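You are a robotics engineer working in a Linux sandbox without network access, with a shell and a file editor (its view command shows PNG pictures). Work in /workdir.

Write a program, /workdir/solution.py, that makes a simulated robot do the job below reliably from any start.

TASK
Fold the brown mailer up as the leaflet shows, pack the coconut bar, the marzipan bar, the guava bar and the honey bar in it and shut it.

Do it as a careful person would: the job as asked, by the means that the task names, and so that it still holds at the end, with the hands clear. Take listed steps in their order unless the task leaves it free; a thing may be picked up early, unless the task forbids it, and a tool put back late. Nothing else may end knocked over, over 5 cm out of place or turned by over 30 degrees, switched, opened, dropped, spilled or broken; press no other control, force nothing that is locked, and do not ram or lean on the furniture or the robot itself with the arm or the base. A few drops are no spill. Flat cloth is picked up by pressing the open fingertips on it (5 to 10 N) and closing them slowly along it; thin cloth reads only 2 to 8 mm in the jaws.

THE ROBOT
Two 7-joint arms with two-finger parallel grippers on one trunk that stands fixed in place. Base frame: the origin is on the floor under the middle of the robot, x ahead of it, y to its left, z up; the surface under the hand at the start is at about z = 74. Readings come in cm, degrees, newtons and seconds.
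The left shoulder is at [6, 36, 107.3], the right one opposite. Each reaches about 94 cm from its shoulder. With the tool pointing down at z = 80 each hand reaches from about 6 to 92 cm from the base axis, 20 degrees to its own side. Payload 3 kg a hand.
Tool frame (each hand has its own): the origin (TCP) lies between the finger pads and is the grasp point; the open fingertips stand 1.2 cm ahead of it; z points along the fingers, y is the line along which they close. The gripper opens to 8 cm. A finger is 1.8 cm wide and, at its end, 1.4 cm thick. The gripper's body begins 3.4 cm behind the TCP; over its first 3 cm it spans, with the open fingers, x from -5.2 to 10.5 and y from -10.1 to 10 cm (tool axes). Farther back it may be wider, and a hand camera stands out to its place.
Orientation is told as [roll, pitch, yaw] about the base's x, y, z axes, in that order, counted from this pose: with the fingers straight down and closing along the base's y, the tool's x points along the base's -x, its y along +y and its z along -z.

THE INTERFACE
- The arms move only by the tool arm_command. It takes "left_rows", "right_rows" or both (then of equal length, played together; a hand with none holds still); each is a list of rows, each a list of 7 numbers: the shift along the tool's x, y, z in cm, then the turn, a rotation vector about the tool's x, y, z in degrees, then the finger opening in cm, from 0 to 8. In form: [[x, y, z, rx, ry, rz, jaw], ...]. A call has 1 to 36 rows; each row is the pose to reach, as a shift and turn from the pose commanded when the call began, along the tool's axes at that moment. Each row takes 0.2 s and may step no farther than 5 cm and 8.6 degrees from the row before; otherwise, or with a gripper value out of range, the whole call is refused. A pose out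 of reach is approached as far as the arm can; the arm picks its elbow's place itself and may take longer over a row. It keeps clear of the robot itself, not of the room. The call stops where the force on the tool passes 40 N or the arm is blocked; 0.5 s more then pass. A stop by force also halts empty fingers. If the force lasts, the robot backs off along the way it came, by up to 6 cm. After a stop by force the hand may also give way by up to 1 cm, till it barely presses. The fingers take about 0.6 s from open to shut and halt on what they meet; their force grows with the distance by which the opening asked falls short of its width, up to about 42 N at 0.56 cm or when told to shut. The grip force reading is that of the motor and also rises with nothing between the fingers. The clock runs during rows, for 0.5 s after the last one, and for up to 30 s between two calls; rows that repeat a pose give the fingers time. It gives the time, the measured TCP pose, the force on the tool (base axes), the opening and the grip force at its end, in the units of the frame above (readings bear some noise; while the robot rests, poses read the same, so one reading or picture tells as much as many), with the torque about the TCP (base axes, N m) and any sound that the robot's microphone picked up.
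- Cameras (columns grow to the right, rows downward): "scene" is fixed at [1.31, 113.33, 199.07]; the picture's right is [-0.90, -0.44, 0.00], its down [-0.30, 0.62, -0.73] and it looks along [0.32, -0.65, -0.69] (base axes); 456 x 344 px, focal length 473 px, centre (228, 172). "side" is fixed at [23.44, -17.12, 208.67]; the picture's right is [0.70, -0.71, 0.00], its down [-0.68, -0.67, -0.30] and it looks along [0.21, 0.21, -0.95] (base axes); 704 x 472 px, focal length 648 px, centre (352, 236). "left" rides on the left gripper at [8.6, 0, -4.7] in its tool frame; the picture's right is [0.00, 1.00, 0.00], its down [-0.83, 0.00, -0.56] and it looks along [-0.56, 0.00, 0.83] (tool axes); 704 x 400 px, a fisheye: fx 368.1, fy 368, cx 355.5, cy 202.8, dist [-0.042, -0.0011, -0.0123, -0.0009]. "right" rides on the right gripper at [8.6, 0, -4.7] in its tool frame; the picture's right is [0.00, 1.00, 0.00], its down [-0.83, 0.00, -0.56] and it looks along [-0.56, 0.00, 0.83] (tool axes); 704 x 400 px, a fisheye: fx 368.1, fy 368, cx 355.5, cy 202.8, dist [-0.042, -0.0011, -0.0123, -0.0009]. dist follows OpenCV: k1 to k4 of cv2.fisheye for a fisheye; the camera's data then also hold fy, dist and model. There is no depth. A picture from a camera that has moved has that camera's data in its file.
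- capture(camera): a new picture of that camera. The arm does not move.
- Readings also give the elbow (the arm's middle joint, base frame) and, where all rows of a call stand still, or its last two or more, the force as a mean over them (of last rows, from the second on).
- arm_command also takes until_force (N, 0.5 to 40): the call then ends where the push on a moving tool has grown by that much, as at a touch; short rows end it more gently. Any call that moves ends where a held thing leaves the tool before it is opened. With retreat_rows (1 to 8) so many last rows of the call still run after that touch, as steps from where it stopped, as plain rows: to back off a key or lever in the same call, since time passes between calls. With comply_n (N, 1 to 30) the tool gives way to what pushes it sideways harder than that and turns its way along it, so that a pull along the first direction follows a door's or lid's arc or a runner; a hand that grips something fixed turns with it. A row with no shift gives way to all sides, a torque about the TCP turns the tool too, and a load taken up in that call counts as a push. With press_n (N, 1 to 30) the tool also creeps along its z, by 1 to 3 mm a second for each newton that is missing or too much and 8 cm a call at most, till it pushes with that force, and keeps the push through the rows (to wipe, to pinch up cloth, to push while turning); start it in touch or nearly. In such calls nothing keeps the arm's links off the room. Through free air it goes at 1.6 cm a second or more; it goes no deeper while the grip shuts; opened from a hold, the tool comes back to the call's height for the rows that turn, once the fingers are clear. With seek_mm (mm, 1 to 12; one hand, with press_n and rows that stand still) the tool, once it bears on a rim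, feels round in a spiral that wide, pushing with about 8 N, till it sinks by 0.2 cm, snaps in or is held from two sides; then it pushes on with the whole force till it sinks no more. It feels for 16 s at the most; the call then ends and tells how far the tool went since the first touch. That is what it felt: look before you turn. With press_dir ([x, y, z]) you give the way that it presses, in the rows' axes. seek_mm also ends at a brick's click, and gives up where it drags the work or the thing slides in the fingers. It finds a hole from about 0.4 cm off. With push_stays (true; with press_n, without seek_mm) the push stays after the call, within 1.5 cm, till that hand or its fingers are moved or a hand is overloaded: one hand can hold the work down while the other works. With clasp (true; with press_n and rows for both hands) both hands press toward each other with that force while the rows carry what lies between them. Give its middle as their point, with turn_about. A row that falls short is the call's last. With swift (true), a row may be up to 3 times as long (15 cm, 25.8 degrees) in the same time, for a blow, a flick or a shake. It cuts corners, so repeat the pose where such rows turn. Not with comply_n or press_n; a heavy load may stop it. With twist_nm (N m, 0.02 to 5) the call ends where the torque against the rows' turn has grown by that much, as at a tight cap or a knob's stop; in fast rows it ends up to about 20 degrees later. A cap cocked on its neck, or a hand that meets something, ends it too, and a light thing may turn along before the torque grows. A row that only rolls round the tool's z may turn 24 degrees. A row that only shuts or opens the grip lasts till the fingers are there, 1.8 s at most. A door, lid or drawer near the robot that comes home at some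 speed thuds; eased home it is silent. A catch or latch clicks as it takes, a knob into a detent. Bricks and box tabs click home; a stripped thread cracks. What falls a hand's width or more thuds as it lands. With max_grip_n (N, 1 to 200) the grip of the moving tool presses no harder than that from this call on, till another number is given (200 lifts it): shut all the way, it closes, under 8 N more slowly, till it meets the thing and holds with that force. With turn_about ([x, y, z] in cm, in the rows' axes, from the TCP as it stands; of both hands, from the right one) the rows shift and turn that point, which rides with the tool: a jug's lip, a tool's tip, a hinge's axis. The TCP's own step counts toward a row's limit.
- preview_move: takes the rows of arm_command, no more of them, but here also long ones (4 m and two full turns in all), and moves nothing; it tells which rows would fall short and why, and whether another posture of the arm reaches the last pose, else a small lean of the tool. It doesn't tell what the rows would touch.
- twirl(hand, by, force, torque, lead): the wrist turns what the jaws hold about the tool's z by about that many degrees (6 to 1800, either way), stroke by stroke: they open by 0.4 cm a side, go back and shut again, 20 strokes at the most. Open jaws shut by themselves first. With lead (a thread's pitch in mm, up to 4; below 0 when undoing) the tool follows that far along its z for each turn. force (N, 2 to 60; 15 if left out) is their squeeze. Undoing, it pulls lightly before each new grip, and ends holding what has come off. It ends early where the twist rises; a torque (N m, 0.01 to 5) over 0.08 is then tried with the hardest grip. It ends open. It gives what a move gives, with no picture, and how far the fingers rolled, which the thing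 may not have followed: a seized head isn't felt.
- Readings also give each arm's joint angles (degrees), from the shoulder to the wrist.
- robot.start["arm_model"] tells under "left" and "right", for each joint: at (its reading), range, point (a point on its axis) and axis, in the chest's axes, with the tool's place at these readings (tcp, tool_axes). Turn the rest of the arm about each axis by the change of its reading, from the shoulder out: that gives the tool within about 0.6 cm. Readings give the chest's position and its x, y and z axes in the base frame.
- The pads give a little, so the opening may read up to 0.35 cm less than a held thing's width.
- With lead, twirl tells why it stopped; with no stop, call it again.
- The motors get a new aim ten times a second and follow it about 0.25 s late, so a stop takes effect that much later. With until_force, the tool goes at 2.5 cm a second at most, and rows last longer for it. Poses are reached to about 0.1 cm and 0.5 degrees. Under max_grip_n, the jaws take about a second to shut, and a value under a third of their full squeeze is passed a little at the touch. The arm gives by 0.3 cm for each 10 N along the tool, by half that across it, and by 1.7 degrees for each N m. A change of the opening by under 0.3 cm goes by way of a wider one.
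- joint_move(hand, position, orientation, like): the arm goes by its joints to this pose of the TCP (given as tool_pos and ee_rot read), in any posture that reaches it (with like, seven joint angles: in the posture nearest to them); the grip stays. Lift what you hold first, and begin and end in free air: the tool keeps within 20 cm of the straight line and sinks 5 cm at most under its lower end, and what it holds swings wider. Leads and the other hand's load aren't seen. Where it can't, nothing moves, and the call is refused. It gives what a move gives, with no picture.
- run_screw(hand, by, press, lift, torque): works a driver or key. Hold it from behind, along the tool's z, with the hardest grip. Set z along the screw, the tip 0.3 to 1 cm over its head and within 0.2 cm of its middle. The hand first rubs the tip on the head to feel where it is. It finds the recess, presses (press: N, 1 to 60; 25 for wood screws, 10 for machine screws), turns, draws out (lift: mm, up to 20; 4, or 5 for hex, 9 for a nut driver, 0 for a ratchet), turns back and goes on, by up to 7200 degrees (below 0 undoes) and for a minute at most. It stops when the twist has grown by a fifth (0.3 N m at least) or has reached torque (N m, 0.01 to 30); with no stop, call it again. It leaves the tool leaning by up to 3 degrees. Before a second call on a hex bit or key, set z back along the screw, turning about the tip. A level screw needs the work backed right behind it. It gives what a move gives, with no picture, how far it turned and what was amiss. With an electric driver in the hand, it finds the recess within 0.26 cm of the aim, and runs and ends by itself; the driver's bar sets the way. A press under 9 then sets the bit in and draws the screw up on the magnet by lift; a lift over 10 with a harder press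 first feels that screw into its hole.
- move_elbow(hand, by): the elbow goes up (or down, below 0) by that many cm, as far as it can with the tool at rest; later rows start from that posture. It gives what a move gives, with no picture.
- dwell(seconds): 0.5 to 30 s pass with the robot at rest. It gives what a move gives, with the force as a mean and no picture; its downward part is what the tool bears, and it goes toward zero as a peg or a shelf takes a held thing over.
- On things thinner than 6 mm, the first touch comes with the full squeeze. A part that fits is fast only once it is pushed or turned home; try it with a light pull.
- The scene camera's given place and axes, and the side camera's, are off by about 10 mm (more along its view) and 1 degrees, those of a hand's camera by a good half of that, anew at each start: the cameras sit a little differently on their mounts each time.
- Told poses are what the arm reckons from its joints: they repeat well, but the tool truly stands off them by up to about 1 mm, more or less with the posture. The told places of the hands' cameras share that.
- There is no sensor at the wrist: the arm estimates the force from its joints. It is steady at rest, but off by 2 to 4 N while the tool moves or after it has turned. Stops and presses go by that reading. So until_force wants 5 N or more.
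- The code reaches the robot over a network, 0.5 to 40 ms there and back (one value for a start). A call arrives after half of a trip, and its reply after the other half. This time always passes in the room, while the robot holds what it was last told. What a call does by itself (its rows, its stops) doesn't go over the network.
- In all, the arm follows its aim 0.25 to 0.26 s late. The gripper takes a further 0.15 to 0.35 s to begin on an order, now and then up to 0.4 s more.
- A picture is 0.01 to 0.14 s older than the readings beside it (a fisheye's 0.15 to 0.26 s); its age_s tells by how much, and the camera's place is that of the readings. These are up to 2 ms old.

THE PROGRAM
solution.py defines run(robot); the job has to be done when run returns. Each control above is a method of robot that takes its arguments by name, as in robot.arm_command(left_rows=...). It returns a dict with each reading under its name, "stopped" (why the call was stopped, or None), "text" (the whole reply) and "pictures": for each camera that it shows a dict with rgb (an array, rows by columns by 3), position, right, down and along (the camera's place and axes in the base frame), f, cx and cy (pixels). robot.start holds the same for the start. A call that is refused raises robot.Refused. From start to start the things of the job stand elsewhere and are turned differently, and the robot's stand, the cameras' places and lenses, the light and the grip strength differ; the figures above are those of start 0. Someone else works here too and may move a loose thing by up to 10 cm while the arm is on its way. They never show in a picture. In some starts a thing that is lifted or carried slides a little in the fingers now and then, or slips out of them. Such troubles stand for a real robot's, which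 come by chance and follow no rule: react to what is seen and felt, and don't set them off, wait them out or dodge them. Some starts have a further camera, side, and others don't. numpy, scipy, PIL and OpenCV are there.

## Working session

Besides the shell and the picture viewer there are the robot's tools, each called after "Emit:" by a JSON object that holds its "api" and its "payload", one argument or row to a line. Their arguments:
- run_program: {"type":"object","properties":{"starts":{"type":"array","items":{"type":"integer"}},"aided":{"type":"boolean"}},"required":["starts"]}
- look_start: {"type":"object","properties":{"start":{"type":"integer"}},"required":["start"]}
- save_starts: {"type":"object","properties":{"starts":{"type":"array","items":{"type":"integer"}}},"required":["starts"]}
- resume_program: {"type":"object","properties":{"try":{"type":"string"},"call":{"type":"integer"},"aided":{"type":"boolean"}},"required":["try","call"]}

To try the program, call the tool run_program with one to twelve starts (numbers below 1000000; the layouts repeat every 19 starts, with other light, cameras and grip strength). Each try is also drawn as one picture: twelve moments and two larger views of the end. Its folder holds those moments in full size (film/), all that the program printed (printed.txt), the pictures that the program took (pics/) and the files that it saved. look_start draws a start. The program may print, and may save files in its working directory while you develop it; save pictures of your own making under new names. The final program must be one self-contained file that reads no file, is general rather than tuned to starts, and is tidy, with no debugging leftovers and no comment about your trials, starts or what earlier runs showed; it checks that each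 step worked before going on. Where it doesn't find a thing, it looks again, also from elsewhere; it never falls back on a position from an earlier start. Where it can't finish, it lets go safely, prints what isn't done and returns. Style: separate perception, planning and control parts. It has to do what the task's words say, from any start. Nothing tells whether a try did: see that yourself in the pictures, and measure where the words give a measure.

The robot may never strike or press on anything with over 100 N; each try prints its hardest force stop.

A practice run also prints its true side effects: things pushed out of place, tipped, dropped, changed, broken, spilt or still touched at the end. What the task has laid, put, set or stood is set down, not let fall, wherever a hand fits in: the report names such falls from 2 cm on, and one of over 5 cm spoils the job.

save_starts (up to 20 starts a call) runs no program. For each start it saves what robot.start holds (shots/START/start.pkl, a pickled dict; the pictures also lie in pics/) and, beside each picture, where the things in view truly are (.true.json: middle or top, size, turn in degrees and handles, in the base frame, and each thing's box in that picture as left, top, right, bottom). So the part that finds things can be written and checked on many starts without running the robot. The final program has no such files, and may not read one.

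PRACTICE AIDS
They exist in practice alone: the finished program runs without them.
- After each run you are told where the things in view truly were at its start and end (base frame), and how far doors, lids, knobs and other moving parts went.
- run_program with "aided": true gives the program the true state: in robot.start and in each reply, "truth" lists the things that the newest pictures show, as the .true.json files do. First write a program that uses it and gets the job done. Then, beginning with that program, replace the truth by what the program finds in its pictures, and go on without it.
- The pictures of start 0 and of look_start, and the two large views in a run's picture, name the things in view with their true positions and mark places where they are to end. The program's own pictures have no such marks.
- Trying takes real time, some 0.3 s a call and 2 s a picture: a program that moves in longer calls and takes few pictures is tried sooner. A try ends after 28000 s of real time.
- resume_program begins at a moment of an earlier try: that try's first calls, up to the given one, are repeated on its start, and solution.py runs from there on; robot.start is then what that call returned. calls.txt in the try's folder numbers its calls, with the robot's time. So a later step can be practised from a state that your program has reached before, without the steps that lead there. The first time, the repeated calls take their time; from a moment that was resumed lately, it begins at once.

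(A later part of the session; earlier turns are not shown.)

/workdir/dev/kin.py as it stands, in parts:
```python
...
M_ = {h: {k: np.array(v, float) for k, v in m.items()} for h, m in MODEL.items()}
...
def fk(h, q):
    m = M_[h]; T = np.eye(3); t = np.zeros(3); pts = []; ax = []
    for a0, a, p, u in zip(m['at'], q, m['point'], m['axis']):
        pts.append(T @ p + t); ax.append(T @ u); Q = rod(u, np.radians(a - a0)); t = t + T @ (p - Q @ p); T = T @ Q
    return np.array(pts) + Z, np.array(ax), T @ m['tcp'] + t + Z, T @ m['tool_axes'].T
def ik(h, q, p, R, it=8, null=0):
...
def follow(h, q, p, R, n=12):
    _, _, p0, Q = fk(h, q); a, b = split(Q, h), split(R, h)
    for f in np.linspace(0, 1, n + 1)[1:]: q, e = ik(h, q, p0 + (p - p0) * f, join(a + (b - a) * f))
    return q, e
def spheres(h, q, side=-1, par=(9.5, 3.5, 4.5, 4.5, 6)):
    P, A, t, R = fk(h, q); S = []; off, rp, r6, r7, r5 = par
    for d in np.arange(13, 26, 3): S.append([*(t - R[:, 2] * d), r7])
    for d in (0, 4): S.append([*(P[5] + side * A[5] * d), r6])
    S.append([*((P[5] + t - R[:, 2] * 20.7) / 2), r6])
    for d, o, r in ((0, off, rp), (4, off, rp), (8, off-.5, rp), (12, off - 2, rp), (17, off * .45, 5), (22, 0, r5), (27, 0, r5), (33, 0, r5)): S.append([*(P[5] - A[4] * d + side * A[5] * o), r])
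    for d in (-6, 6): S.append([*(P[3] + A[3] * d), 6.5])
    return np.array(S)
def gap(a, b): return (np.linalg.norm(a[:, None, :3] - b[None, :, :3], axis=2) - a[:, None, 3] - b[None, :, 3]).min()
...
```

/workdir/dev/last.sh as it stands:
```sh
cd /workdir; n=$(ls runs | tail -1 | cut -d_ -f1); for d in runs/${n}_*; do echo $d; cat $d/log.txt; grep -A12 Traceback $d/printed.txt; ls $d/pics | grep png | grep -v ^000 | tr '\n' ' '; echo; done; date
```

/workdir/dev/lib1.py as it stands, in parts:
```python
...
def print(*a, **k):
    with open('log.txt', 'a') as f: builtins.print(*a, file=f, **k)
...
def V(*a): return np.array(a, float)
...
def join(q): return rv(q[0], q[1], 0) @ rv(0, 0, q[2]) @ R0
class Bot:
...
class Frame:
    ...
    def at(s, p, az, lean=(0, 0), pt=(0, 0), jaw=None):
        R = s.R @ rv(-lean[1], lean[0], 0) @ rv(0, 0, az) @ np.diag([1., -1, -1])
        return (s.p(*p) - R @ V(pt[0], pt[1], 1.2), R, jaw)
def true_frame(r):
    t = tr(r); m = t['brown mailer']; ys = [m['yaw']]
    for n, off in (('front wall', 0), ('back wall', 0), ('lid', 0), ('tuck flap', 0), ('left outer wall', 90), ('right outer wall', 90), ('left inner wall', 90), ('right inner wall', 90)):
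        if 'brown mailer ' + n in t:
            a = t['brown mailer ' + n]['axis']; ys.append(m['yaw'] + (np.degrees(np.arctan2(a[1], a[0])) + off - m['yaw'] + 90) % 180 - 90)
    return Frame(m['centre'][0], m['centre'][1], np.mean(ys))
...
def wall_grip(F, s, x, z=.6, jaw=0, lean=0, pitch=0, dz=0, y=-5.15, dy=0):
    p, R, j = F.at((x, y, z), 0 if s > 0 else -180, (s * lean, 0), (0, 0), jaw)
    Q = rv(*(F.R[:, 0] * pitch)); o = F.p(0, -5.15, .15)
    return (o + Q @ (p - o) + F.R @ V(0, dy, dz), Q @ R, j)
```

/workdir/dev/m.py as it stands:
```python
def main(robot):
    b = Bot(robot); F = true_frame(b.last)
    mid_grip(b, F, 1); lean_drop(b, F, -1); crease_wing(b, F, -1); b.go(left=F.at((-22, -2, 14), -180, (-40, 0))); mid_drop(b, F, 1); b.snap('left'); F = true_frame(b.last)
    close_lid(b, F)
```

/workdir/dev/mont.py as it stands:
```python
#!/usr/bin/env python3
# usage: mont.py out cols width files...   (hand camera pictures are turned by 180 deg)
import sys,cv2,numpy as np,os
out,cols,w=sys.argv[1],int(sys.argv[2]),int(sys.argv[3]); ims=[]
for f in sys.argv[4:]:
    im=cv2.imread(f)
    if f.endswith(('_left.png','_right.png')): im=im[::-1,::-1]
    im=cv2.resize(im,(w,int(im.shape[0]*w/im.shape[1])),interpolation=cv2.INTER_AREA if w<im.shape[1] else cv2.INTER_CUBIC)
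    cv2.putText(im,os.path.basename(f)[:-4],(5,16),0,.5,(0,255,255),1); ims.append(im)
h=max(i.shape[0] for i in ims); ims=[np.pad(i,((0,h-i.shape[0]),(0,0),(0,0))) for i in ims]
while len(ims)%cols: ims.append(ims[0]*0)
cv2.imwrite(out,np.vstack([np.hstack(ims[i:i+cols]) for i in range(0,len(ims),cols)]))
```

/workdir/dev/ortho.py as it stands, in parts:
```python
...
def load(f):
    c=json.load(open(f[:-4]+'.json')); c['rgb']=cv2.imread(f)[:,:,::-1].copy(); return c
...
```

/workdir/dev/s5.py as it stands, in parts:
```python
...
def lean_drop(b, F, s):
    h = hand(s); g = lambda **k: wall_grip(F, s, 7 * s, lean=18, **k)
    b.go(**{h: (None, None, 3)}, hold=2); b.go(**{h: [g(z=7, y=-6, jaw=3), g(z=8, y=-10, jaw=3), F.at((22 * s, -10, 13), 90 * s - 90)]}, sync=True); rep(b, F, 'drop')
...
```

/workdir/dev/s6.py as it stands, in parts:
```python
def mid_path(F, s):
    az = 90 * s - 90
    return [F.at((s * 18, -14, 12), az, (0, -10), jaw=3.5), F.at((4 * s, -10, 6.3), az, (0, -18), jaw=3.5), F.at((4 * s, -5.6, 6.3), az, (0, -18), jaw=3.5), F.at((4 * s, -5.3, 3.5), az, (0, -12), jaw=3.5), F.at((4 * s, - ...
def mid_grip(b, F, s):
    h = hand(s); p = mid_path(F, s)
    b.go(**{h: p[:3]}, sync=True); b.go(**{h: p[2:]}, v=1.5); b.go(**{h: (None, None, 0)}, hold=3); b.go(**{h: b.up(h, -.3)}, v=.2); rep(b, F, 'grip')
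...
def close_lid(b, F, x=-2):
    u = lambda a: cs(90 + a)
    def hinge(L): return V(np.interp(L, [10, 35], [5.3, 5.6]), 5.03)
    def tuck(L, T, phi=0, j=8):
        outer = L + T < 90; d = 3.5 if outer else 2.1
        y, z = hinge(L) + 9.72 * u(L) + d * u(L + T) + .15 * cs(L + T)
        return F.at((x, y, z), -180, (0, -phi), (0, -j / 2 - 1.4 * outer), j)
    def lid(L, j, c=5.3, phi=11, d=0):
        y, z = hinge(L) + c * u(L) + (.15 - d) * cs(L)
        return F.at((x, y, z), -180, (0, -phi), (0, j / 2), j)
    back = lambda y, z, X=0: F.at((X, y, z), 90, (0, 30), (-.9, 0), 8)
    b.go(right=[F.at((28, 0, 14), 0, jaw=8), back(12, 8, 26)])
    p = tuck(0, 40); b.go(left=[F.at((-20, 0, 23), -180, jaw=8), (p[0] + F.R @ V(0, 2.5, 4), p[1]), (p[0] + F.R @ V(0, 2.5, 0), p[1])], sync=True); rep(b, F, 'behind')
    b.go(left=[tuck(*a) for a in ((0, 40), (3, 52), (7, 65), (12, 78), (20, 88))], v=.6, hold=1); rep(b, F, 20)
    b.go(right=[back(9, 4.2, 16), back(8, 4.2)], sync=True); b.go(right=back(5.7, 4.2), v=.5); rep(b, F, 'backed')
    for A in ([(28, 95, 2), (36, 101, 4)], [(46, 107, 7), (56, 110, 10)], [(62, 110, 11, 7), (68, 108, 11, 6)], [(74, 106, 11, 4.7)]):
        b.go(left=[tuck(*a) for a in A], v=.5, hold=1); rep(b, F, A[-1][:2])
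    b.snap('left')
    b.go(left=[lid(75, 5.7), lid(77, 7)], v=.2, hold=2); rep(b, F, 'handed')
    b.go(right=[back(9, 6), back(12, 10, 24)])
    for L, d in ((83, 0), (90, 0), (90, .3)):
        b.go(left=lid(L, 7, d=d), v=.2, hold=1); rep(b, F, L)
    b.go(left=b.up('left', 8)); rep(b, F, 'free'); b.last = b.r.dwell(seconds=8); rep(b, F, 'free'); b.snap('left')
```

View /workdir/v/a.png

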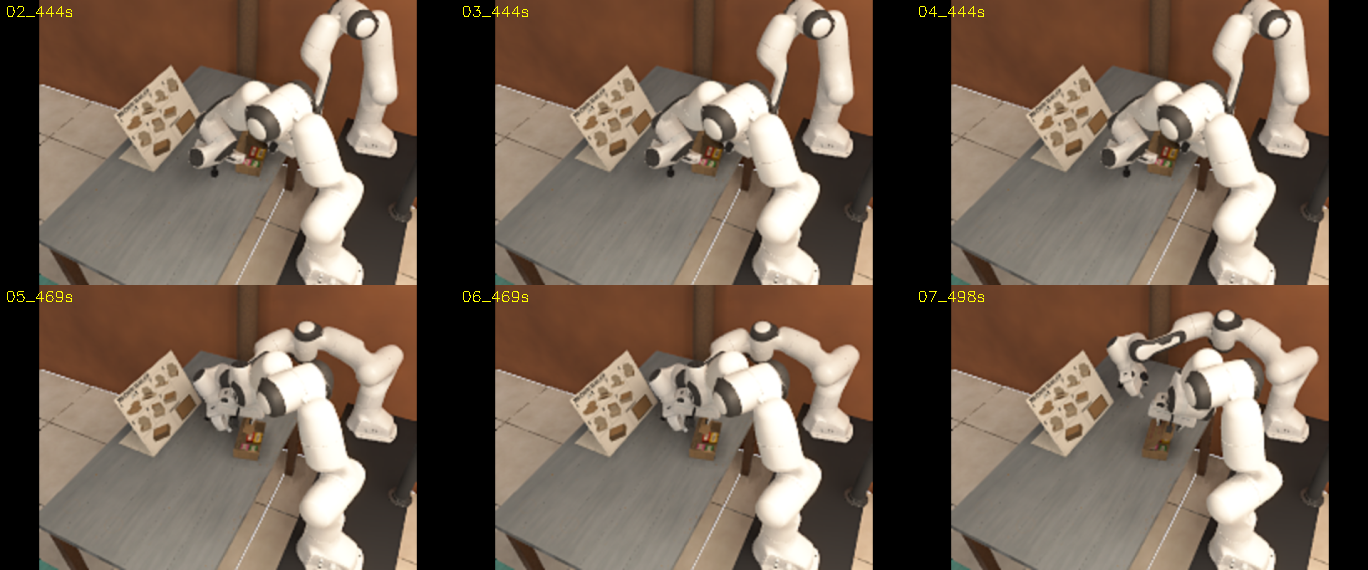

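```bash
cd /workdir && python dev/kin.py | tail -4; cat > dev/k2.py <<'EOF'
from kin import *
def swivel(h,q,ey):
    _,_,p,R=fk(h,q)
    for _ in range(200):
        P,A,t,Q=fk(h,q)
        if abs(P[3][1]-ey)<.4: break
        J=np.r_[np.cross(A,t-P).T/30,A.T]; n=np.linalg.svd(J)[2][-1]
        d=fk(h,q+n)[0][3][1]-P[3][1]
        q,e=ik(h,q+n*np.sign(d*(ey-P[3][1])),p,R)
    return q
def solve(h,pose,ey):
    q,e=follow(h,M_[h]['at'],*pose[:2]); return swivel(h,q,ey*(1 if h=='left' else -1))
if __name__=='__main__':
  F=Frame(50,0,-90)
  pairs={'hand7':(wall_grip(F,-1,-7.3),wall_grip(F,1,7.3)),
  'mid':(wall_grip(F,-1,-7,lean=18,z=1.7),F.at((4,-5.6,6.3),0,(0,-18))),
  'back':(F.at((-2,4,13.5),-180),F.at((0,5.7,4.2),90,(0,30),(-.9,0))),
  'back2':(F.at((-2,-2,6),-180,(0,-11)),F.at((0,5.7,4.2),90,(0,30),(-.9,0))),
  'roll':(F.at((-9.9,0,3.2),-135,(-12,0)),F.at((9.5,-1,2.5),-90,(0,-5))),
  'rollL':(F.at((-8.5,-1,5),-90,(0,-5)),wall_grip(F,1,7.3)),
  }
  for k,(a,b) in pairs.items():
    for ey in (25,32,40,46,52):
        ql,qr=solve('left',a,ey),solve('right',b,ey)
        print(k,ey,round(gap(spheres('left',ql,-1),spheres('right',qr,1)),1),ql.round().astype(int),qr.round().astype(int),fk('left',ql)[0][3].round())
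EOF
cd dev && python k2.py
```

```text
1 1 82 6.3 [-5.5 -3.3  0.4  5.7 12.4]
1 -1 82 10.6 [-5.5 -1.   1.4  5.9 12.4]
-1 1 82 2.0 [-5.5 -4.  -0.8  3.7  6.9]
-1 -1 82 10.1 [-5.5 -3.3  0.1  5.1 10.1]
hand7 25 5.6 [ 26  28   8 138 -15  15 -43] [ 26  28   8 138 -15  15 -43] [ 25.  25. 131.]
hand7 32 5.6 [  1  33  29 135 -45  22 -21] [  1  33  29 135 -45  22 -21] [ 29.  32. 130.]
hand7 40 4.1 [-22  45  50 132 -68  36  -8] [-22  45  50 132 -68  36  -8] [ 33.  40. 126.]
hand7 46 -1.1 [-33  59  61 131 -81  50  -4] [-33  59  61 131 -80  50  -4] [ 34.  46. 120.]
hand7 52 -8.0 [-43  81  72 131 -95  71  -3] [-43  81  72 131 -95  71  -3] [ 35.  52. 110.]
mid 25 -2.9 [  24   27   15  138   58    9 -110] [ 35  20   1 140 -61  12   4] [ 25.  25. 132.]
mid 32 3.4 [  0  31  32 144  11   1 -74] [ -2  25  38 137 -78  25  14] [ 28.  32. 131.]
mid 40 7.8 [-20  40  40 139 -57   8 -21] [-26  41  62 137 -90  43  16] [ 32.  40. 127.]
mid 46 7.8 [-33  51  52 136 -76  20 -10] [-35  58  73 137 -99  59  15] [ 33.  46. 123.]
mid 52 6.3 [-44  65  61 135 -88  35  -7] [ -43   92   82  139 -115   88    7] [ 33.  52. 117.]
back 25 -6.8 [ 32  21   3 119  -2  40 -54] [  15   53   20   83   -1   73 -148] [ 22.  25. 134.]
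back 32 -4.9 [ -3  27  39 118 -25  43 -38] [  -3   63   46   82  -25   76 -135] [ 26.  32. 132.]
back 40 -5.5 [-25  45  65 115 -52  55 -22] [ -17   97   87   78  -70  100 -118] [ 32.  40. 127.]
back 46 -5.7 [-33  71  83 113 -75  76 -13] [ -17   97   87   78  -70  100 -118] [ 36.  46. 117.]
back 52 -2.6 [-34  87  91 113 -87  90 -11] [ -17   97   87   78  -70  100 -118] [ 37.  47. 109.]
back2 25 2.2 [ 27  24   9 132 -36  18 -21] [  15   53   20   83   -1   73 -148] [ 23.  25. 133.]
back2 32 3.9 [ -2  31  38 129 -60  28  -5] [  -3   63   46   82  -25   76 -135] [ 28.  32. 131.]
back2 40 5.9 [-23  48  61 127 -79  45   3] [ -17   97   87   78  -70  100 -118] [ 33.  40. 126.]
back2 46 4.8 [-33  67  73 127 -93  64   4] [ -17   97   87   78  -70  100 -118] [ 36.  46. 117.]
back2 52 -2.3 [ -39   98   85  128 -110   91    0] [ -17   97   87   78  -70  100 -118] [ 35.  49. 102.]
roll 25 5.8 [ 30  26   2 135  36  16 -48] [ 30  26   1 137 -13  13  43] [ 24.  25. 132.]
roll 32 10.7 [  3  28  24 137   0  12 -21] [  2  29  24 134 -45  19  66] [ 27.  32. 132.]
roll 40 13.3 [-21  37  42 134 -44  18  10] [-22  40  48 131 -68  33  80] [ 30.  40. 129.]
roll 46 11.0 [-35  48  54 132 -64  28  23] [-34  53  61 130 -81  46  84] [ 32.  46. 125.]
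roll 52 4.8 [-45  63  65 130 -79  43  29] [-44  72  71 130 -93  64  85] [ 32.  52. 119.]
rollL 25 6.6 [ 33  22  -1 137  -9  16  41] [ 26  28   8 138 -15  15 -43] [ 23.  25. 133.]
rollL 32 7.0 [  2  26  27 135 -40  22  63] [  1  33  29 135 -45  22 -21] [ 26.  32. 133.]
rollL 40 3.8 [-24  38  52 132 -64  35  78] [-22  45  50 132 -68  36  -8] [ 30.  40. 129.]
rollL 46 -1.3 [-36  52  64 131 -77  48  83] [-33  59  61 131 -80  50  -4] [ 32.  46. 124.]
rollL 52 -5.7 [-44  72  75 130 -91  67  85] [-43  81  72 131 -95  71  -3] [ 34.  52. 115.]
```

```bash
cd /workdir && python - <<'EOF'
s=open('dev/s6.py').read()
s=s.replace("def tuck(L, T, phi=0, j=8):\n        outer = L + T < 90","def tuck(L, T, phi=15, j=4.3):\n        outer = L + T < 90 + phi")
s=s.replace("c=5.3, phi=11","c=5.5, phi=15")
s=s.replace("([(28, 95, 2), (36, 101, 4)], [(46, 107, 7), (56, 110, 10)], [(62, 110, 11, 7), (68, 108, 11, 6)], [(74, 106, 11, 4.7)])","([(28, 95), (36, 101)], [(46, 107), (56, 110)], [(62, 110), (68, 108)], [(74, 106)])")
s=s.replace("lid(75, 5.7), lid(77, 7)","lid(75, 5.4), lid(77, 6.8)").replace("lid(L, 7,","lid(L, 6.8,").replace("-180, jaw=8), (p[0]","-180, jaw=4.3), (p[0]")
open('dev/s6.py','w').write(s)
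s=open('dev/m.py').read().replace("mid_grip(b, F, 1); lean_drop(b, F, -1);","lean_drop(b, F, -1); mid_grip(b, F, 1);")
open('dev/m.py','w').write(s)
EOF
cat dev/lib1.py dev/s2.py dev/s3.py dev/s4.py dev/s5.py dev/s6.py dev/m.py > solution.py; sed -i "s#cat \$d/log.txt#sed -E 's/ (l|r)(be|fe|i|o|t)=(89|90)//g' \$d/log.txt#" dev/last.sh
```

```text
(no output)
```

Emit:
{"api": "resume_program", "payload": {
  "try": "033_start0",
  "call": 192,
  "aided": true
}}

```text
start 0: the program ran to its end; ended at 432 s after 6 calls; force stops 1, the hardest at 40 N; side effects: parcel miel is still touched; picture: runs/036_start0/film.png
truly, at the start (base frame, cm): brown mailer middle [46.9, 6.9, 74.1], turned -70.0 degrees; coconut bar middle [59.1, 29.3, 74.8], turned 174.0 degrees; brown mailer inside top [47.3, 7.1, 74.3], turned -70.0 degrees; marzipan bar middle [47.0, 33.0, 74.8], turned 114.0 degrees; guava bar middle [51.0, -27.0, 74.8], turned 122.0 degrees; honey bar middle [74.7, -16.6, 74.8], turned -131.0 degrees; brown mailer left back ear middle [49.8, 20.5, 74.1], turned to 0.0 degrees (shut 90.0, open 0.0); brown mailer left lid wing middle [57.5, 22.0, 74.1], turned to 0.0 degrees (shut 90.0, open 0.0); brown mailer left inner wall middle [40.7, 23.6, 74.1], turned to 0.0 degrees (shut 90.0, open 0.0); brown mailer left wall top middle [41.6, 21.1, 74.1], turned to 0.0 degrees (shut 90.0, open 0.0); brown mailer left outer wall middle [42.6, 18.5, 74.1], turned to -0.0 degrees (shut 90.0, open 0.0); brown mailer right inner wall middle [53.1, -9.7, 74.1], turned to 0.0 degrees (shut 90.0, open 0.0); brown mailer right wall top middle [52.2, -7.2, 74.1], turned to 0.0 degrees (shut 90.0, open 0.0); brown mailer left front ear middle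 [35.8, 15.3, 74.1], turned to -0.0 degrees (shut 90.0, open 0.0); brown mailer back wall middle [54.0, 9.6, 74.1], turned to -0.0 degrees (shut 90.0, open 0.0); brown mailer lid middle [61.0, 12.2, 74.1], turned to -0.0 degrees (shut 90.0, open 0.0)
truly, at the end (base frame, cm): brown mailer middle [50.4, 0.3, 74.1], turned -92.0 degrees; coconut bar middle [52.3, 5.8, 75.1], turned 85.0 degrees; brown mailer inside top [50.8, 0.3, 74.3], turned -92.0 degrees; marzipan bar middle [48.2, 6.2, 75.1], turned 90.0 degrees; guava bar middle [50.8, -2.5, 75.1], turned 89.0 degrees; honey bar middle [47.4, -2.1, 75.1], turned -95.0 degrees; brown mailer front wall middle [45.0, 0.5, 76.6], turned to 83.6 degrees (shut 90.0, open 0.0); brown mailer right front ear middle [46.8, -9.1, 76.7], turned to 89.4 degrees (shut 90.0, open 0.0); brown mailer right inner wall middle [50.1, -8.8, 76.7], turned to 89.4 degrees (shut 90.0, open 0.0); brown mailer right outer wall middle [50.0, -9.5, 76.6], turned to 89.4 degrees (shut 90.0, open 0.0); brown mailer right wall top middle [50.0, -9.2, 79.0], turned to 89.8 degrees (shut 90.0, open 0.0); brown mailer back wall middle [55.6, 0.2, 76.6], turned to 89.2 degrees (shut 90.0, open 0.0); brown mailer right lid wing middle [53.7, -8.4, 84.2], turned to 93.0 degrees (shut 90.0, open 0.0); brown mailer lid middle [55.7, 0.2, 84.0], turned to -0.5 degrees (shut 90.0, open 0.0); brown mailer left front ear middle [47.5, 10.0, 76.7], turned to 89.4 degrees (shut 90.0, open 0.0); brown mailer left inner wall middle [50.7, 9.5, 76.7], turned to 89.3 degrees (shut 90.0, open 0.0)
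truly, parts that move: brown mailer left back ear turns from 90 (shut) to 0 (open) degrees: 0 at the start, 0 to 0 on the way, 0 at the end; brown mailer left lid wing turns from 90 (shut) to 0 (open) degrees: 0 at the start, -0.2 to 0 on the way, -0.2 at the end; brown mailer left inner wall turns from 90 (shut) to 0 (open) degrees: 0 at the start, 0 to 89.3 on the way, 89.3 at the end; brown mailer left wall top turns from 90 (shut) to 0 (open) degrees: 0 at the start, 0 to 89.9 on the way, 89.9 at the end; brown mailer left outer wall turns from 90 (shut) to 0 (open) degrees: -0 at the start, -0 to 89.4 on the way, 89.4 at the end; brown mailer right inner wall turns from 90 (shut) to 0 (open) degrees: 0 at the start, 0 to 89.4 on the way, 89.4 at the end; brown mailer right wall top turns from 90 (shut) to 0 (open) degrees: 0 at the start, 0 to 89.8 on the way, 89.8 at the end; brown mailer left front ear turns from 90 (shut) to 0 (open) degrees: -0 at the start, -0 to 89.4 on the way, 89.4 at the end
```

```bash
cd /workdir && sh dev/last.sh
```

```text
runs/036_start0
#2 drop lf[-1,-2,1]j2.97e34 rf[-1,1,2]j8.01e-28|[0.1,0.2,-0.0] y-1 t0| B=89 T=44 rw=93
  !! 4 ['stopped in row 5 (right hand): the force on the tool passed its limit at 40 N (the readings are from after the stop); the commanded pose is now the measured one']
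[-1.0, 0.5, 1.7] [-0.1, -0.4, 2.5] {'F': 83.6, 'ri': 89.4, 'ro': 89.4, 'rt': 89.8, 'B': 89.2, 'rw': 93.0, 'L': -0.5, 'li': 89.3, 'lt': 89.9, 'lo': 89.4}
HALT
257_left.png 258_right.png 
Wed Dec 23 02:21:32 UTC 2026
```

```bash
cd /workdir && sed -i 's/F.at((4 \* s, -5.22, 1.2), az, (0, -4)/F.at((4 * s, -5.3, 2.6), az, (0, -5)/; s/(4 \* s, -5.3, 3.5)/(4 * s, -5.4, 4)/' dev/s6.py; cat dev/lib1.py dev/s2.py dev/s3.py dev/s4.py dev/s5.py dev/s6.py dev/m.py > solution.py
```

```text
(no output)
```

Emit:
{"api": "resume_program", "payload": {
  "try": "033_start0",
  "call": 192,
  "aided": true
}}

```text
start 0: the program ran to its end; ended at 502 s after 35 calls; force stops 0; side effects: none; picture: runs/037_start0/film.png
truly, at the start (base frame, cm): brown mailer middle [46.9, 6.9, 74.1], turned -70.0 degrees; coconut bar middle [59.1, 29.3, 74.8], turned 174.0 degrees; brown mailer inside top [47.3, 7.1, 74.3], turned -70.0 degrees; marzipan bar middle [47.0, 33.0, 74.8], turned 114.0 degrees; guava bar middle [51.0, -27.0, 74.8], turned 122.0 degrees; honey bar middle [74.7, -16.6, 74.8], turned -131.0 degrees; brown mailer left back ear middle [49.8, 20.5, 74.1], turned to 0.0 degrees (shut 90.0, open 0.0); brown mailer left lid wing middle [57.5, 22.0, 74.1], turned to 0.0 degrees (shut 90.0, open 0.0); brown mailer left inner wall middle [40.7, 23.6, 74.1], turned to 0.0 degrees (shut 90.0, open 0.0); brown mailer left wall top middle [41.6, 21.1, 74.1], turned to 0.0 degrees (shut 90.0, open 0.0); brown mailer left outer wall middle [42.6, 18.5, 74.1], turned to -0.0 degrees (shut 90.0, open 0.0); brown mailer right inner wall middle [53.1, -9.7, 74.1], turned to 0.0 degrees (shut 90.0, open 0.0); brown mailer right wall top middle [52.2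, -7.2, 74.1], turned to 0.0 degrees (shut 90.0, open 0.0); brown mailer left front ear middle [35.8, 15.3, 74.1], turned to -0.0 degrees (shut 90.0, open 0.0); brown mailer back wall middle [54.0, 9.6, 74.1], turned to -0.0 degrees (shut 90.0, open 0.0); brown mailer lid middle [61.0, 12.2, 74.1], turned to -0.0 degrees (shut 90.0, open 0.0)
truly, at the end (base frame, cm): brown mailer middle [51.5, 0.3, 74.1], turned -90.0 degrees; coconut bar middle [53.3, 5.9, 75.1], turned 86.0 degrees; brown mailer inside top [51.9, 0.3, 74.3], turned -90.0 degrees; marzipan bar middle [48.9, 6.3, 75.1], turned 90.0 degrees; guava bar middle [51.8, -2.7, 75.1], turned 90.0 degrees; honey bar middle [48.4, -2.2, 75.1], turned -93.0 degrees; brown mailer tuck flap middle [47.0, 0.4, 85.2], turned to 50.3 degrees (shut 90.0, open 0.0); brown mailer lid middle [52.8, 0.3, 82.3], turned to 47.4 degrees (shut 90.0, open 0.0); brown mailer left lid wing middle [51.7, 8.7, 81.1], turned to 101.1 degrees (shut 90.0, open 0.0); brown mailer front wall middle [46.1, 0.4, 76.6], turned to 83.7 degrees (shut 90.0, open 0.0); brown mailer left wall top middle [51.6, 9.9, 79.1], turned to 89.6 degrees (shut 90.0, open 0.0); brown mailer left front ear middle [48.4, 9.9, 76.7], turned to 89.4 degrees (shut 90.0, open 0.0); brown mailer right lid wing middle [51.5, -8.3, 81.1], turned to 92.9 degrees (shut 90.0, open 0.0); brown mailer left outer wall middle [51.6, 10.2, 76.6], turned to 89.4 degrees (shut 90.0, open 0.0); brown mailer back wall middle [56.6, 0.3, 76.6], turned to 91.6 degrees (shut 90.0, open 0.0); brown mailer right wall top middle [51.5, -9.2, 79.1], turned to 89.6 degrees (shut 90.0, open 0.0)
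truly, parts that move: brown mailer left back ear turns from 90 (shut) to 0 (open) degrees: 0 at the start, 0 to 0 on the way, 0 at the end; brown mailer left lid wing turns from 90 (shut) to 0 (open) degrees: 0 at the start, -0.2 to 172 on the way, 101.1 at the end; brown mailer left inner wall turns from 90 (shut) to 0 (open) degrees: 0 at the start, 0 to 89.6 on the way, 89.6 at the end; brown mailer left wall top turns from 90 (shut) to 0 (open) degrees: 0 at the start, 0 to 89.9 on the way, 89.6 at the end; brown mailer left outer wall turns from 90 (shut) to 0 (open) degrees: -0 at the start, -0 to 89.4 on the way, 89.4 at the end; brown mailer right inner wall turns from 90 (shut) to 0 (open) degrees: 0 at the start, 0 to 89.6 on the way, 89.6 at the end; brown mailer right wall top turns from 90 (shut) to 0 (open) degrees: 0 at the start, 0 to 89.8 on the way, 89.6 at the end; brown mailer left front ear turns from 90 (shut) to 0 (open) degrees: -0 at the start, -0 to 89.4 on the way, 89.4 at the end
```

```bash
cd /workdir && sh dev/last.sh
```

```text
runs/037_start0
#2 drop lf[-1,-2,1]j2.97e34 rf[-1,1,2]j8.01e-28|[0.1,0.2,-0.0] y-1 t0| B=89 T=44 rw=93
#6 grip lf[-1,-1,2]j2.97e34 rf[2,1,8]j0.26e-29|[-0.0,0.1,-0.0] y-0 t0| B=89 F=84 rw=93
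#7 behind lf[-2,-1,1]j0.00e30 rf[2,0,8]j0.26e-29|[-0.0,0.1,-0.0] y-0 t0| B=89 F=84 rw=93
#8 60 lf[-5,-1,3]j5.04e30 rf[2,-1,9]j0.26e-29|[-0.1,-0.0,-0.0] y-0 t0| B=91 F=85 lw=57 rw=93
#9 pinch lf[-4,1,1]j0.64e29 rf[4,-1,9]j0.26e-29|[0.0,0.0,-0.0] y-0 t0| F=84 L=4 T=33 lw=172
#12 wing lf[0,-1,1]j7.96e31 rf[5,0,7]j0.26e-29|[0.0,0.0,-0.0] y-0 t0| B=88 F=84 lw=101 rw=93
#16 drop lf[-1,-1,0]j7.96e34 rf[-1,1,-2]j3.45e-33|[0.0,0.0,-0.0] y-0 t0| F=84 lw=101 rw=93
#19 behind lf[-1,-2,1]j4.29e27 rf[0,2,0]j8.01e-34|[0.0,0.0,-0.0] y-0 t0| B=88 L=1 T=33 lw=101 rw=93
#20 20 lf[-3,-4,9]j4.27e27 rf[0,2,0]j8.01e-34|[0.0,0.0,-0.0] y-0 t0| B=92 F=84 L=18 T=89 lw=101 rw=93
  !! 21 ['right hand out of reach, approached as far as the arm can: row 8 (row 8: the arm would meet the other arm; short by 3.2 cm and 0.0 degrees)']
  !! 22 ['right hand out of reach, approached as far as the arm can: row 1 (row 1: the arm would meet the other arm; short by 0.4 cm and 0.0 degrees)']
#22 backed lf[-3,-3,8]j4.29e27 rf[1,4,1]j8.01e-38|[-0.0,0.2,-0.0] y-0 t0| B=92 L=20 T=86 lw=101 rw=93
#23 (36, 101) lf[0,-3,5]j4.29e26 rf[-1,4,1]j8.01e-38|[0.1,1.5,-0.0] y-2 t0| B=92 L=41 T=78 lw=101 rw=93
#24 (56, 110) lf[0,-3,3]j4.29e25 rf[-1,3,1]j8.01e-38|[0.1,2.1,-0.0] y-2 t0| B=92 F=84 L=61 T=68 lw=101 rw=93
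#25 (68, 108) lf[0,-3,4]j4.29e24 rf[0,4,0]j8.01e-38|[0.1,2.3,-0.0] y-2 t0| B=92 F=84 L=70 T=65 lw=101 rw=93
#26 (74, 106) lf[-1,-3,4]j4.29e24 rf[0,3,1]j8.01e-38|[0.1,2.4,-0.0] y-2 t0| B=92 F=84 L=76 T=59 lw=101 rw=93
#28 handed lf[1,-1,3]j6.80e23 rf[0,3,-1]j8.01e-38|[0.1,1.9,-0.0] y-1 t0| B=92 F=84 L=78 T=50 lw=101 rw=93
#30 83 lf[-4,-3,12]j6.80e23 rf[0,3,0]j8.01e-50|[0.1,1.9,-0.0] y-1 t0| B=92 F=84 L=79 T=50 lw=101 rw=93
#31 90 lf[-4,-5,22]j6.80e22 rf[0,3,0]j8.01e-50|[0.1,1.9,-0.0] y-1 t0| B=92 F=84 L=80 T=50 lw=103 rw=93
#32 90 lf[-7,-6,26]j6.80e22 rf[0,3,0]j8.01e-50|[0.1,1.9,-0.0] y-1 t0| B=92 F=84 L=80 T=50 lw=104 rw=93
#33 free lf[0,-1,1]j6.78e27 rf[1,4,0]j8.01e-50|[0.1,1.4,-0.0] y1 t0| B=92 F=84 L=47 T=50 lw=101 rw=93
#33 free lf[0,-2,2]j6.78e27 rf[1,3,0]j8.01e-50|[0.1,1.4,-0.0] y1 t0| B=92 F=84 L=47 T=50 lw=101 rw=93
263_left.png 266_left.png 270_left.png 281_left.png 290_left.png 
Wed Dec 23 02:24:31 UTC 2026
```

```bash
cd /workdir/dev && cat > k3.py <<'EOF'
from k2 import *
for yaw in (-90,-120,-150,-180):
  F=Frame(50,0,yaw)
  for az in (-180,0):
    out=[]
    for a in (F.at((0,0.2,13.5),az,(0,-15),(0,-2.15 if az else 2.15)),F.at((0,-4,5.7),az,(0,-15),(0,-2.15 if az else 2.15))):
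        ql,qr=solve('left',a,29),solve('right',F.at((0,5.7,4.2),90,(0,30),(-.9,0)),32)
        out+=[round(gap(spheres('left',ql,-1),spheres('right',qr,1)),1)]
    print(yaw,az,out,ql.round().astype(int),qr.round().astype(int))
EOF
python k3.py
```

```text
-90 -180 [np.float64(-1.0), np.float64(4.8)] [  9  29  29 128 -61  25   0] [  -3   63   46   82  -25   76 -135]
-90 0 [np.float64(-1.0), np.float64(4.8)] [ 80  30 -33 133  21  12 121] [  -3   63   46   82  -25   76 -135]
-120 -180 [np.float64(-0.2), np.float64(5.9)] [ 12  27  22 132 -54  12 -38] [   0   46   29  102    4   54 -128]
-120 0 [np.float64(-0.2), np.float64(5.9)] [ 34  24   2 136 -26   6 121] [   0   46   29  102    4   54 -128]
-150 -180 [np.float64(0.3), np.float64(6.2)] [  12   27   22  135  -20    7 -100] [   2   36   25  120   29   34 -122]
-150 0 [np.float64(0.3), np.float64(6.2)] [ 12  27  22 135 -19   7  80] [   2   36   25  120   29   34 -122]
-180 -180 [np.float64(-1.1), np.float64(5.1)] [  11   27   24  131    6   15 -154] [   0   31   33  133   59   12 -121]
-180 0 [np.float64(-1.1), np.float64(5.1)] [ 11  27  24 131   7  15  26] [   0   31   33  133   59   12 -121]
```

```bash
cd /workdir && python - <<'EOF'
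s=open('dev/s6.py').read()
s=s.replace("(12, 78), (20, 88))","(12, 78), (20, 86), (35, 73), (50, 60))").replace("([(28, 95), (36, 101)], [(46, 107), (56, 110)],","([(51, 72), (52, 85)], [(54, 98), (56, 110)],").replace("90, (0, 30)","90, (0, 34)")
s=s.replace("V(0, 2.5, 4)","V(0, 1.5, 4)").replace("V(0, 2.5, 0)","V(0, 1.5, 0)")
open('dev/s6.py','w').write(s)
EOF
cat > dev/m.py <<'EOF'
def main(robot):
    b = Bot(robot); F = true_frame(b.last)
    close_lid(b, F)
EOF
cat dev/lib1.py dev/s2.py dev/s3.py dev/s4.py dev/s5.py dev/s6.py dev/m.py > solution.py
```

```text
(no output)
```

Emit:
{"api": "resume_program", "payload": {
  "try": "037_start0",
  "call": 209,
  "aided": true
}}

```text
start 0: the program ran to its end; ended at 502 s after 18 calls; force stops 0; side effects: none; picture: runs/038_start0/film.png
truly, at the start (base frame, cm): brown mailer middle [46.9, 6.9, 74.1], turned -70.0 degrees; coconut bar middle [59.1, 29.3, 74.8], turned 174.0 degrees; brown mailer inside top [47.3, 7.1, 74.3], turned -70.0 degrees; marzipan bar middle [47.0, 33.0, 74.8], turned 114.0 degrees; guava bar middle [51.0, -27.0, 74.8], turned 122.0 degrees; honey bar middle [74.7, -16.6, 74.8], turned -131.0 degrees; brown mailer left back ear middle [49.8, 20.5, 74.1], turned to 0.0 degrees (shut 90.0, open 0.0); brown mailer left lid wing middle [57.5, 22.0, 74.1], turned to 0.0 degrees (shut 90.0, open 0.0); brown mailer left inner wall middle [40.7, 23.6, 74.1], turned to 0.0 degrees (shut 90.0, open 0.0); brown mailer left wall top middle [41.6, 21.1, 74.1], turned to 0.0 degrees (shut 90.0, open 0.0); brown mailer left outer wall middle [42.6, 18.5, 74.1], turned to -0.0 degrees (shut 90.0, open 0.0); brown mailer right inner wall middle [53.1, -9.7, 74.1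], turned to 0.0 degrees (shut 90.0, open 0.0); brown mailer right wall top middle [52.2, -7.2, 74.1], turned to 0.0 degrees (shut 90.0, open 0.0); brown mailer left front ear middle [35.8, 15.3, 74.1], turned to -0.0 degrees (shut 90.0, open 0.0); brown mailer back wall middle [54.0, 9.6, 74.1], turned to -0.0 degrees (shut 90.0, open 0.0); brown mailer lid middle [61.0, 12.2, 74.1], turned to -0.0 degrees (shut 90.0, open 0.0)
truly, at the end (base frame, cm): brown mailer middle [50.3, 0.5, 74.1], turned -91.0 degrees; coconut bar middle [52.2, 5.9, 75.1], turned 85.0 degrees; brown mailer inside top [50.7, 0.5, 74.3], turned -91.0 degrees; marzipan bar middle [48.0, 6.4, 75.1], turned 91.0 degrees; guava bar middle [50.8, -2.5, 75.1], turned 90.0 degrees; honey bar middle [47.4, -2.0, 75.1], turned -93.0 degrees; brown mailer lid middle [50.4, 0.5, 79.8], turned to 79.4 degrees (shut 90.0, open 0.0); brown mailer tuck flap middle [45.4, 0.5, 78.5], turned to 95.1 degrees (shut 90.0, open 0.0); brown mailer front wall middle [44.9, 0.5, 76.6], turned to 83.6 degrees (shut 90.0, open 0.0); brown mailer left lid wing middle [50.2, 8.8, 78.2], turned to 101.1 degrees (shut 90.0, open 0.0); brown mailer left wall top middle [50.4, 10.0, 79.1], turned to 89.6 degrees (shut 90.0, open 0.0); brown mailer left front ear middle [47.2, 10.0, 76.7], turned to 89.4 degrees (shut 90.0, open 0.0); brown mailer left outer wall middle [50.5, 10.3, 76.6], turned to 89.4 degrees (shut 90.0, open 0.0); brown mailer back wall middle [55.4, 0.4, 76.6], turned to 91.4 degrees (shut 90.0, open 0.0); brown mailer right lid wing middle [50.0, -8.1, 78.1], turned to 92.9 degrees (shut 90.0, open 0.0); brown mailer right wall top middle [50.3, -9.0, 79.1], turned to 89.6 degrees (shut 90.0, open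 0.0)
truly, parts that move: brown mailer left back ear turns from 90 (shut) to 0 (open) degrees: 0 at the start, 0 to 0 on the way, 0 at the end; brown mailer left lid wing turns from 90 (shut) to 0 (open) degrees: 0 at the start, -0.2 to 172 on the way, 101.1 at the end; brown mailer left inner wall turns from 90 (shut) to 0 (open) degrees: 0 at the start, 0 to 89.6 on the way, 89.6 at the end; brown mailer left wall top turns from 90 (shut) to 0 (open) degrees: 0 at the start, 0 to 89.9 on the way, 89.6 at the end; brown mailer left outer wall turns from 90 (shut) to 0 (open) degrees: -0 at the start, -0 to 89.4 on the way, 89.4 at the end; brown mailer right inner wall turns from 90 (shut) to 0 (open) degrees: 0 at the start, 0 to 89.6 on the way, 89.6 at the end; brown mailer right wall top turns from 90 (shut) to 0 (open) degrees: 0 at the start, 0 to 89.8 on the way, 89.6 at the end; brown mailer left front ear turns from 90 (shut) to 0 (open) degrees: -0 at the start, -0 to 89.4 on the way, 89.4 at the end
```

```bash
cd /workdir && sh dev/last.sh
```

```text
runs/038_start0
#2 behind lf[-1,-2,1]j4.29e27 rf[1,2,0]j8.01e-34|[0.0,0.0,-0.0] y-0 t0| B=88 L=1 T=33 lw=101 rw=93
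#3 20 lf[1,-1,4]j4.29e26 rf[1,3,0]j8.01e-34|[-0.0,0.4,-0.0] y-0 t0| B=92 F=84 L=48 T=64 lw=101 rw=93
#5 backed lf[-1,-2,4]j4.29e26 rf[-2,5,0]j8.01e-24|[-0.1,0.5,-0.0] y-0 t0| B=92 F=84 L=49 T=62 lw=101 rw=93
#6 (52, 85) lf[-1,-6,6]j4.31e26 rf[-2,7,0]j8.01e-24|[-0.1,0.7,-0.0] y-0 t0| B=92 F=84 L=52 T=79 lw=101 rw=93
#7 (56, 110) lf[-1,-9,6]j4.36e25 rf[-2,8,-1]j8.01e-24|[-0.1,0.8,-0.0] y-0 t0| B=92 F=84 L=57 T=103 lw=101 rw=93
#8 (68, 108) lf[1,-9,6]j4.33e24 rf[-2,8,-1]j8.01e-24|[-0.1,0.8,-0.0] y-0 t0| B=92 F=84 L=69 T=103 lw=101
#9 (74, 106) lf[-1,-10,4]j4.33e24 rf[-1,9,0]j8.01e-24|[-0.1,0.8,-0.0] y-0 t0| B=92 F=84 L=75 T=99 lw=101
#11 handed lf[1,-1,2]j6.80e23 rf[0,3,-2]j8.01e-24|[-0.0,0.3,-0.0] y-0 t0| B=92 F=84 L=74 T=97 lw=101 rw=93
#13 83 lf[-1,0,6]j6.82e23 rf[1,4,0]j8.01e-34|[-0.0,0.3,-0.0] y-0 t0| B=92 F=84 L=78 T=96 lw=101 rw=93
#14 90 lf[-3,-2,15]j6.82e22 rf[1,3,0]j8.01e-34|[-0.0,0.3,-0.0] y-0 t0| B=92 F=84 L=80 T=95 lw=101 rw=93
#15 90 lf[-6,-4,22]j6.82e22 rf[1,3,1]j8.01e-34|[-0.0,0.3,-0.0] y-0 t0| B=92 F=84 L=80 T=95 lw=102 rw=93
#16 free lf[0,-1,2]j6.78e27 rf[1,3,0]j8.01e-34|[-0.1,0.2,-0.0] y-0 t0| B=91 F=84 L=79 T=95 lw=101 rw=93
#16 free lf[0,-1,2]j6.78e27 rf[1,3,-1]j8.01e-34|[-0.1,0.2,-0.0] y-0 t0| B=91 F=84 L=79 T=95 lw=101 rw=93
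271_left.png 282_left.png 291_left.png 
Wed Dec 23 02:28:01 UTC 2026
```

```bash
cd /workdir
cat dev/top.py dev/ortho.py; sed -n '/def campose/,$p;/def project/,/return/p' dev/lib0.py | head -50; python - <<'EOF'
import json,glob,pickle,numpy as np
for k in range(19):
    T={}
    for f in glob.glob(f'shots/{k}/pics/*.true.json'):
        j=json.load(open(f)); j=j if isinstance(j,list) else j.get('things',j)
        for t in j: T[t['name']]=t
    s=pickle.load(open(f'shots/{k}/start.pkl','rb'))
    o=[]
    for n in T:
        if n=='brown mailer' or n.endswith('bar') or 'mailer' not in n: o.append(f"{n[:4]}({T[n]['centre'][0]:.0f},{T[n]['centre'][1]:.0f},{T[n].get('yaw',0):.0f})")
    print(k,' '.join(sorted(o)),'side' in s['pictures'], np.round(s['pictures']['scene']['position']).astype(int))
print(s.keys(), s['pictures']['left'].keys())
EOF
```

```text
import sys; sys.path.insert(0,'/workdir/dev')
from lib0 import *
from builtins import print
S=3.2
def top(c):
    xs=np.arange(105,0,-1/S); ys=np.arange(75,-75,-1/S); Y,X=np.meshgrid(ys,xs)
    uv=project(c,np.stack([X,Y,X*0+74],-1)).astype(np.float32)
    im=cv2.remap(c['rgb'][:,:,::-1].copy(),uv[...,0],uv[...,1],cv2.INTER_LINEAR)
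    for x in range(0,101,20):
        for y in range(-60,61,20): cv2.drawMarker(im,(int((75-y)*S),int((105-x)*S)),(255,255,0) if y else (0,0,255),0,5)
    return im
ims=[]
for k in map(int,sys.argv[1:]):
    s=pickle.load(open(f'shots/{k}/start.pkl','rb')); im=top(s['pictures']['side']); cv2.putText(im,str(k),(5,20),0,.7,(0,255,255),2); ims.append(im)
cv2.imwrite('v/a.png',np.vstack([np.hstack(ims[i:i+4]) for i in range(0,len(ims),4)]))
import sys; sys.path.insert(0,'/workdir/dev')
from lib0 import *
def load(f):
    c=json.load(open(f[:-4]+'.json')); c['rgb']=cv2.imread(f)[:,:,::-1].copy(); return c
if __name__=='__main__':
    c=load(sys.argv[1]); S=32
    xs=np.arange(-22,22,1/S); ys=np.arange(26,-12,-1/S); X,Y=np.meshgrid(xs,ys)
    a=np.radians(-69.6); P=np.stack([46.9+X*np.cos(a)-Y*np.sin(a),6.93+X*np.sin(a)+Y*np.cos(a),X*0+74.3],-1)
    uv=project(c,P).astype(np.float32); im=cv2.remap(c['rgb'][:,:,::-1].copy(),uv[...,0],uv[...,1],cv2.INTER_CUBIC)
    for x in range(-20,21,5):
        for y in range(-10,26,5):
            cv2.drawMarker(im,(int((x+22)*S),int((26-y)*S)),(255,0,0),0,8)
    cv2.imwrite('v/b.png',im)
def project(cam, P):
    d = np.asarray(P, float) - np.asarray(cam['position'])
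    x, y, z = d @ np.asarray(cam['right']), d @ np.asarray(cam['down']), d @ np.asarray(cam['along'])
    if cam.get('model') == 'fisheye':
        r = np.hypot(x, y) + 1e-12; t = np.arctan2(r, z); k = cam['dist']
        s = t * (1 + k[0] * t**2 + k[1] * t**4 + k[2] * t**6 + k[3] * t**8) / r
    else: s = 1 / z
    return np.stack([cam['cx'] + cam['f'] * x * s, cam['cy'] + cam.get('fy', cam['f']) * y * s], -1)
def campose(eye, at, down):
    a = at - eye; a /= np.linalg.norm(a); d = down - a * (down @ a); d /= np.linalg.norm(d)
    R = Rot.from_matrix(np.array([np.cross(d, a), d, a]).T @ CAM_R.T).as_matrix()
    return eye - R @ CAM_P, R
SHORT = {'front wall':'F','back wall':'B','lid':'L','tuck flap':'T','left front ear':'lfe','right front ear':'rfe','left back ear':'lbe','right back ear':'rbe','left outer wall':'lo','right outer wall':'ro','left wall top':'lt','right wall top':'rt','left inner wall':'li','right inner wall':'ri','left lid wing':'lw','right lid wing':'rw'}
def tr(r): return {t['name']: t for t in r.get('truth', [])}
def angles(r): return {SHORT[n[13:]]: t['now'] for n, t in tr(r).items() if 'now' in t}
class Frame:
    def __init__(s, x, y, yaw, z=74.): s.o = V(x, y, z); s.R = rot([0,0,1], yaw); s.yaw = yaw
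    def p(s, *a): return s.o + s.R @ V(*a)
    def inv(s, p): return s.R.T @ (V(*p) - s.o)
    def ori(s, z, x):
        z = V(*z); z /= np.linalg.norm(z); x = V(*x); x -= z * (x @ z); x /= np.linalg.norm(x)
        return s.R @ np.array([x, np.cross(z, x), z]).T
    def at(s, p, R, tip=(0,0,1.2), jaw=None): return (s.p(*p) - R @ V(*tip), R, jaw)
def true_frame(r):
    t = tr(r); m = t['brown mailer']; return Frame(m['centre'][0], m['centre'][1], m['yaw'])
def rep(b, F, tag='', hs=H):
    r = b.last; m = tr(r).get('brown mailer', {})
    s = ' '.join(f"{h[0]}:{np.round(F.inv(r[h+'_tool_pos']),2).tolist()} f{np.round(F.R.T@V(*r[h+'_force'])).astype(int).tolist()}" for h in hs)
    snd = [l for l in r['text'].split('\n') if 'sound' in l or 'hear' in l]
    print(tag, s.replace(', ', ','), '|', ' '.join(f'{k}={v:.0f}' for k, v in sorted(angles(r).items()) if abs(v) > .6), '|', m.get('centre'), m.get('yaw'), m.get('tilt'), *snd)
def cs(a): return np.cos(np.radians(a)), np.sin(np.radians(a))
import builtins, os
def print(*a, **k):
    with open('log.txt', 'a') as f: builtins.print(*a, file=f, **k)
def variant():
    return int(os.getcwd().split('start')[-1].split('_')[0]) // 19
class Halt(Exception): pass
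def run(robot):
    try: main(robot)
    except Halt:
        print('HALT'); robot.capture(camera='left'); robot.capture(camera='right')
def g(r,h='right'): print('    jaw',r[h+'_gripper_width'],r[h+'_finger_force'],r[h+'_moment'])
0 brow(47,7,-70) coco(59,29,174) guav(51,-27,122) hone(75,-17,-131) marz(47,33,114) True [  1 113 199]
1 brow(60,-13,-98) coco(71,8,97) guav(72,-39,-56) hone(64,-57,81) marz(51,6,156) True [122 -58 138]
2 brow(41,-9,48) coco(45,18,-131) guav(34,-31,166) hone(44,-29,-20) marz(43,32,-54) True [113  25 190]
3 brow(58,-9,-105) coco(52,15,-114) guav(61,-35,-36) hone(74,-35,25) marz(61,19,-159) True [ 64  59 146]
4 brow(49,5,109) coco(46,38,-159) guav(61,-24,163) hone(42,-31,-162) marz(56,36,-8) True [116 -11 160]
5 brow(66,6,-174) coco(56,33,46) guav(53,-35,80) hone(62,-39,-24) marz(64,24,21) True [ 90 -68 144]
6 brow(46,-0,-73) coco(51,28,-127) guav(42,-32,-128) hone(70,-11,-112) marz(61,32,-99) True [100  38 146]
7 brow(67,3,146) coco(61,24,-45) guav(56,-31,-156) hone(69,-31,-139) marz(49,26,176) True [147  48 162]
8 brow(46,-14,-105) coco(53,12,46) guav(62,-41,-107) hone(37,-41,-90) marz(43,20,-6) True [ 21  64 138]
9 brow(44,-5,-124) coco(40,17,-13) guav(37,-29,-3) hone(67,-28,-25) marz(69,22,66) True [ 42 -72 136]
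10 brow(57,4,108) coco(50,43,175) guav(47,-22,-134) hone(46,-35,118) marz(38,21,-152) True [ 10  75 137]
11 brow(45,-1,-79) coco(42,29,19) guav(47,-40,-54) hone(62,-23,65) marz(52,22,94) True [ 14  52 145]
12 brow(42,2,-72) coco(41,32,-51) guav(33,-30,-153) hone(56,-34,-10) leaf(78,10,-85) marz(46,24,15) True [ 97   6 158]
13 brow(50,0,167) coco(43,28,174) guav(63,-32,122) hone(41,-35,-14) marz(42,34,-175) True [118 -30 147]
14 brow(56,-19,45) coco(52,12,111) guav(57,-51,-175) hone(78,-47,58) marz(68,9,-145) True [ 30 -81 140]
15 brow(49,-9,163) coco(35,14,128) guav(65,-26,35) hone(37,-39,-133) marz(50,32,33) True [ 15 -74 139]
16 brow(40,-4,-33) coco(33,23,-132) guav(45,-50,-98) hone(46,-24,11) marz(64,25,-175) True [106  -7 156]
17 brow(67,-24,52) coco(69,12,-151) guav(50,-43,-112) hone(46,-34,19) marz(60,9,-178) True [ 96  24 157]
18 brow(41,-14,128) coco(45,7,-75) guav(35,-42,129) hone(65,-30,-137) marz(50,18,-11) True [ 14  51 134]
dict_keys(['stopped', 'text', 'clock', 'left_tool_pos', 'left_ee_rot', 'left_force', 'left_moment', 'left_gripper_width', 'left_finger_force', 'left_joint angles', 'left_elbow', 'right_tool_pos', 'right_ee_rot', 'right_force', 'right_moment', 'right_gripper_width', 'right_finger_force', 'right_joint angles', 'right_elbow', 'chest position', 'chest axes', 'pictures', 'arm_model']) dict_keys(['position', 'right', 'down', 'along', 'f', 'cx', 'cy', 'fy', 'dist', 'model', 'age_s', 'rgb'])
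```

```bash
cd /workdir && python dev/top.py 1 2 3 5 7 9 10 14 15 16 17 18; python dev/mont.py v/b.png 3 560 shots/{2,7,16}/pics/000_left.png shots/{2,7,16}/pics/000_right.png
```

```text
(no output)
```

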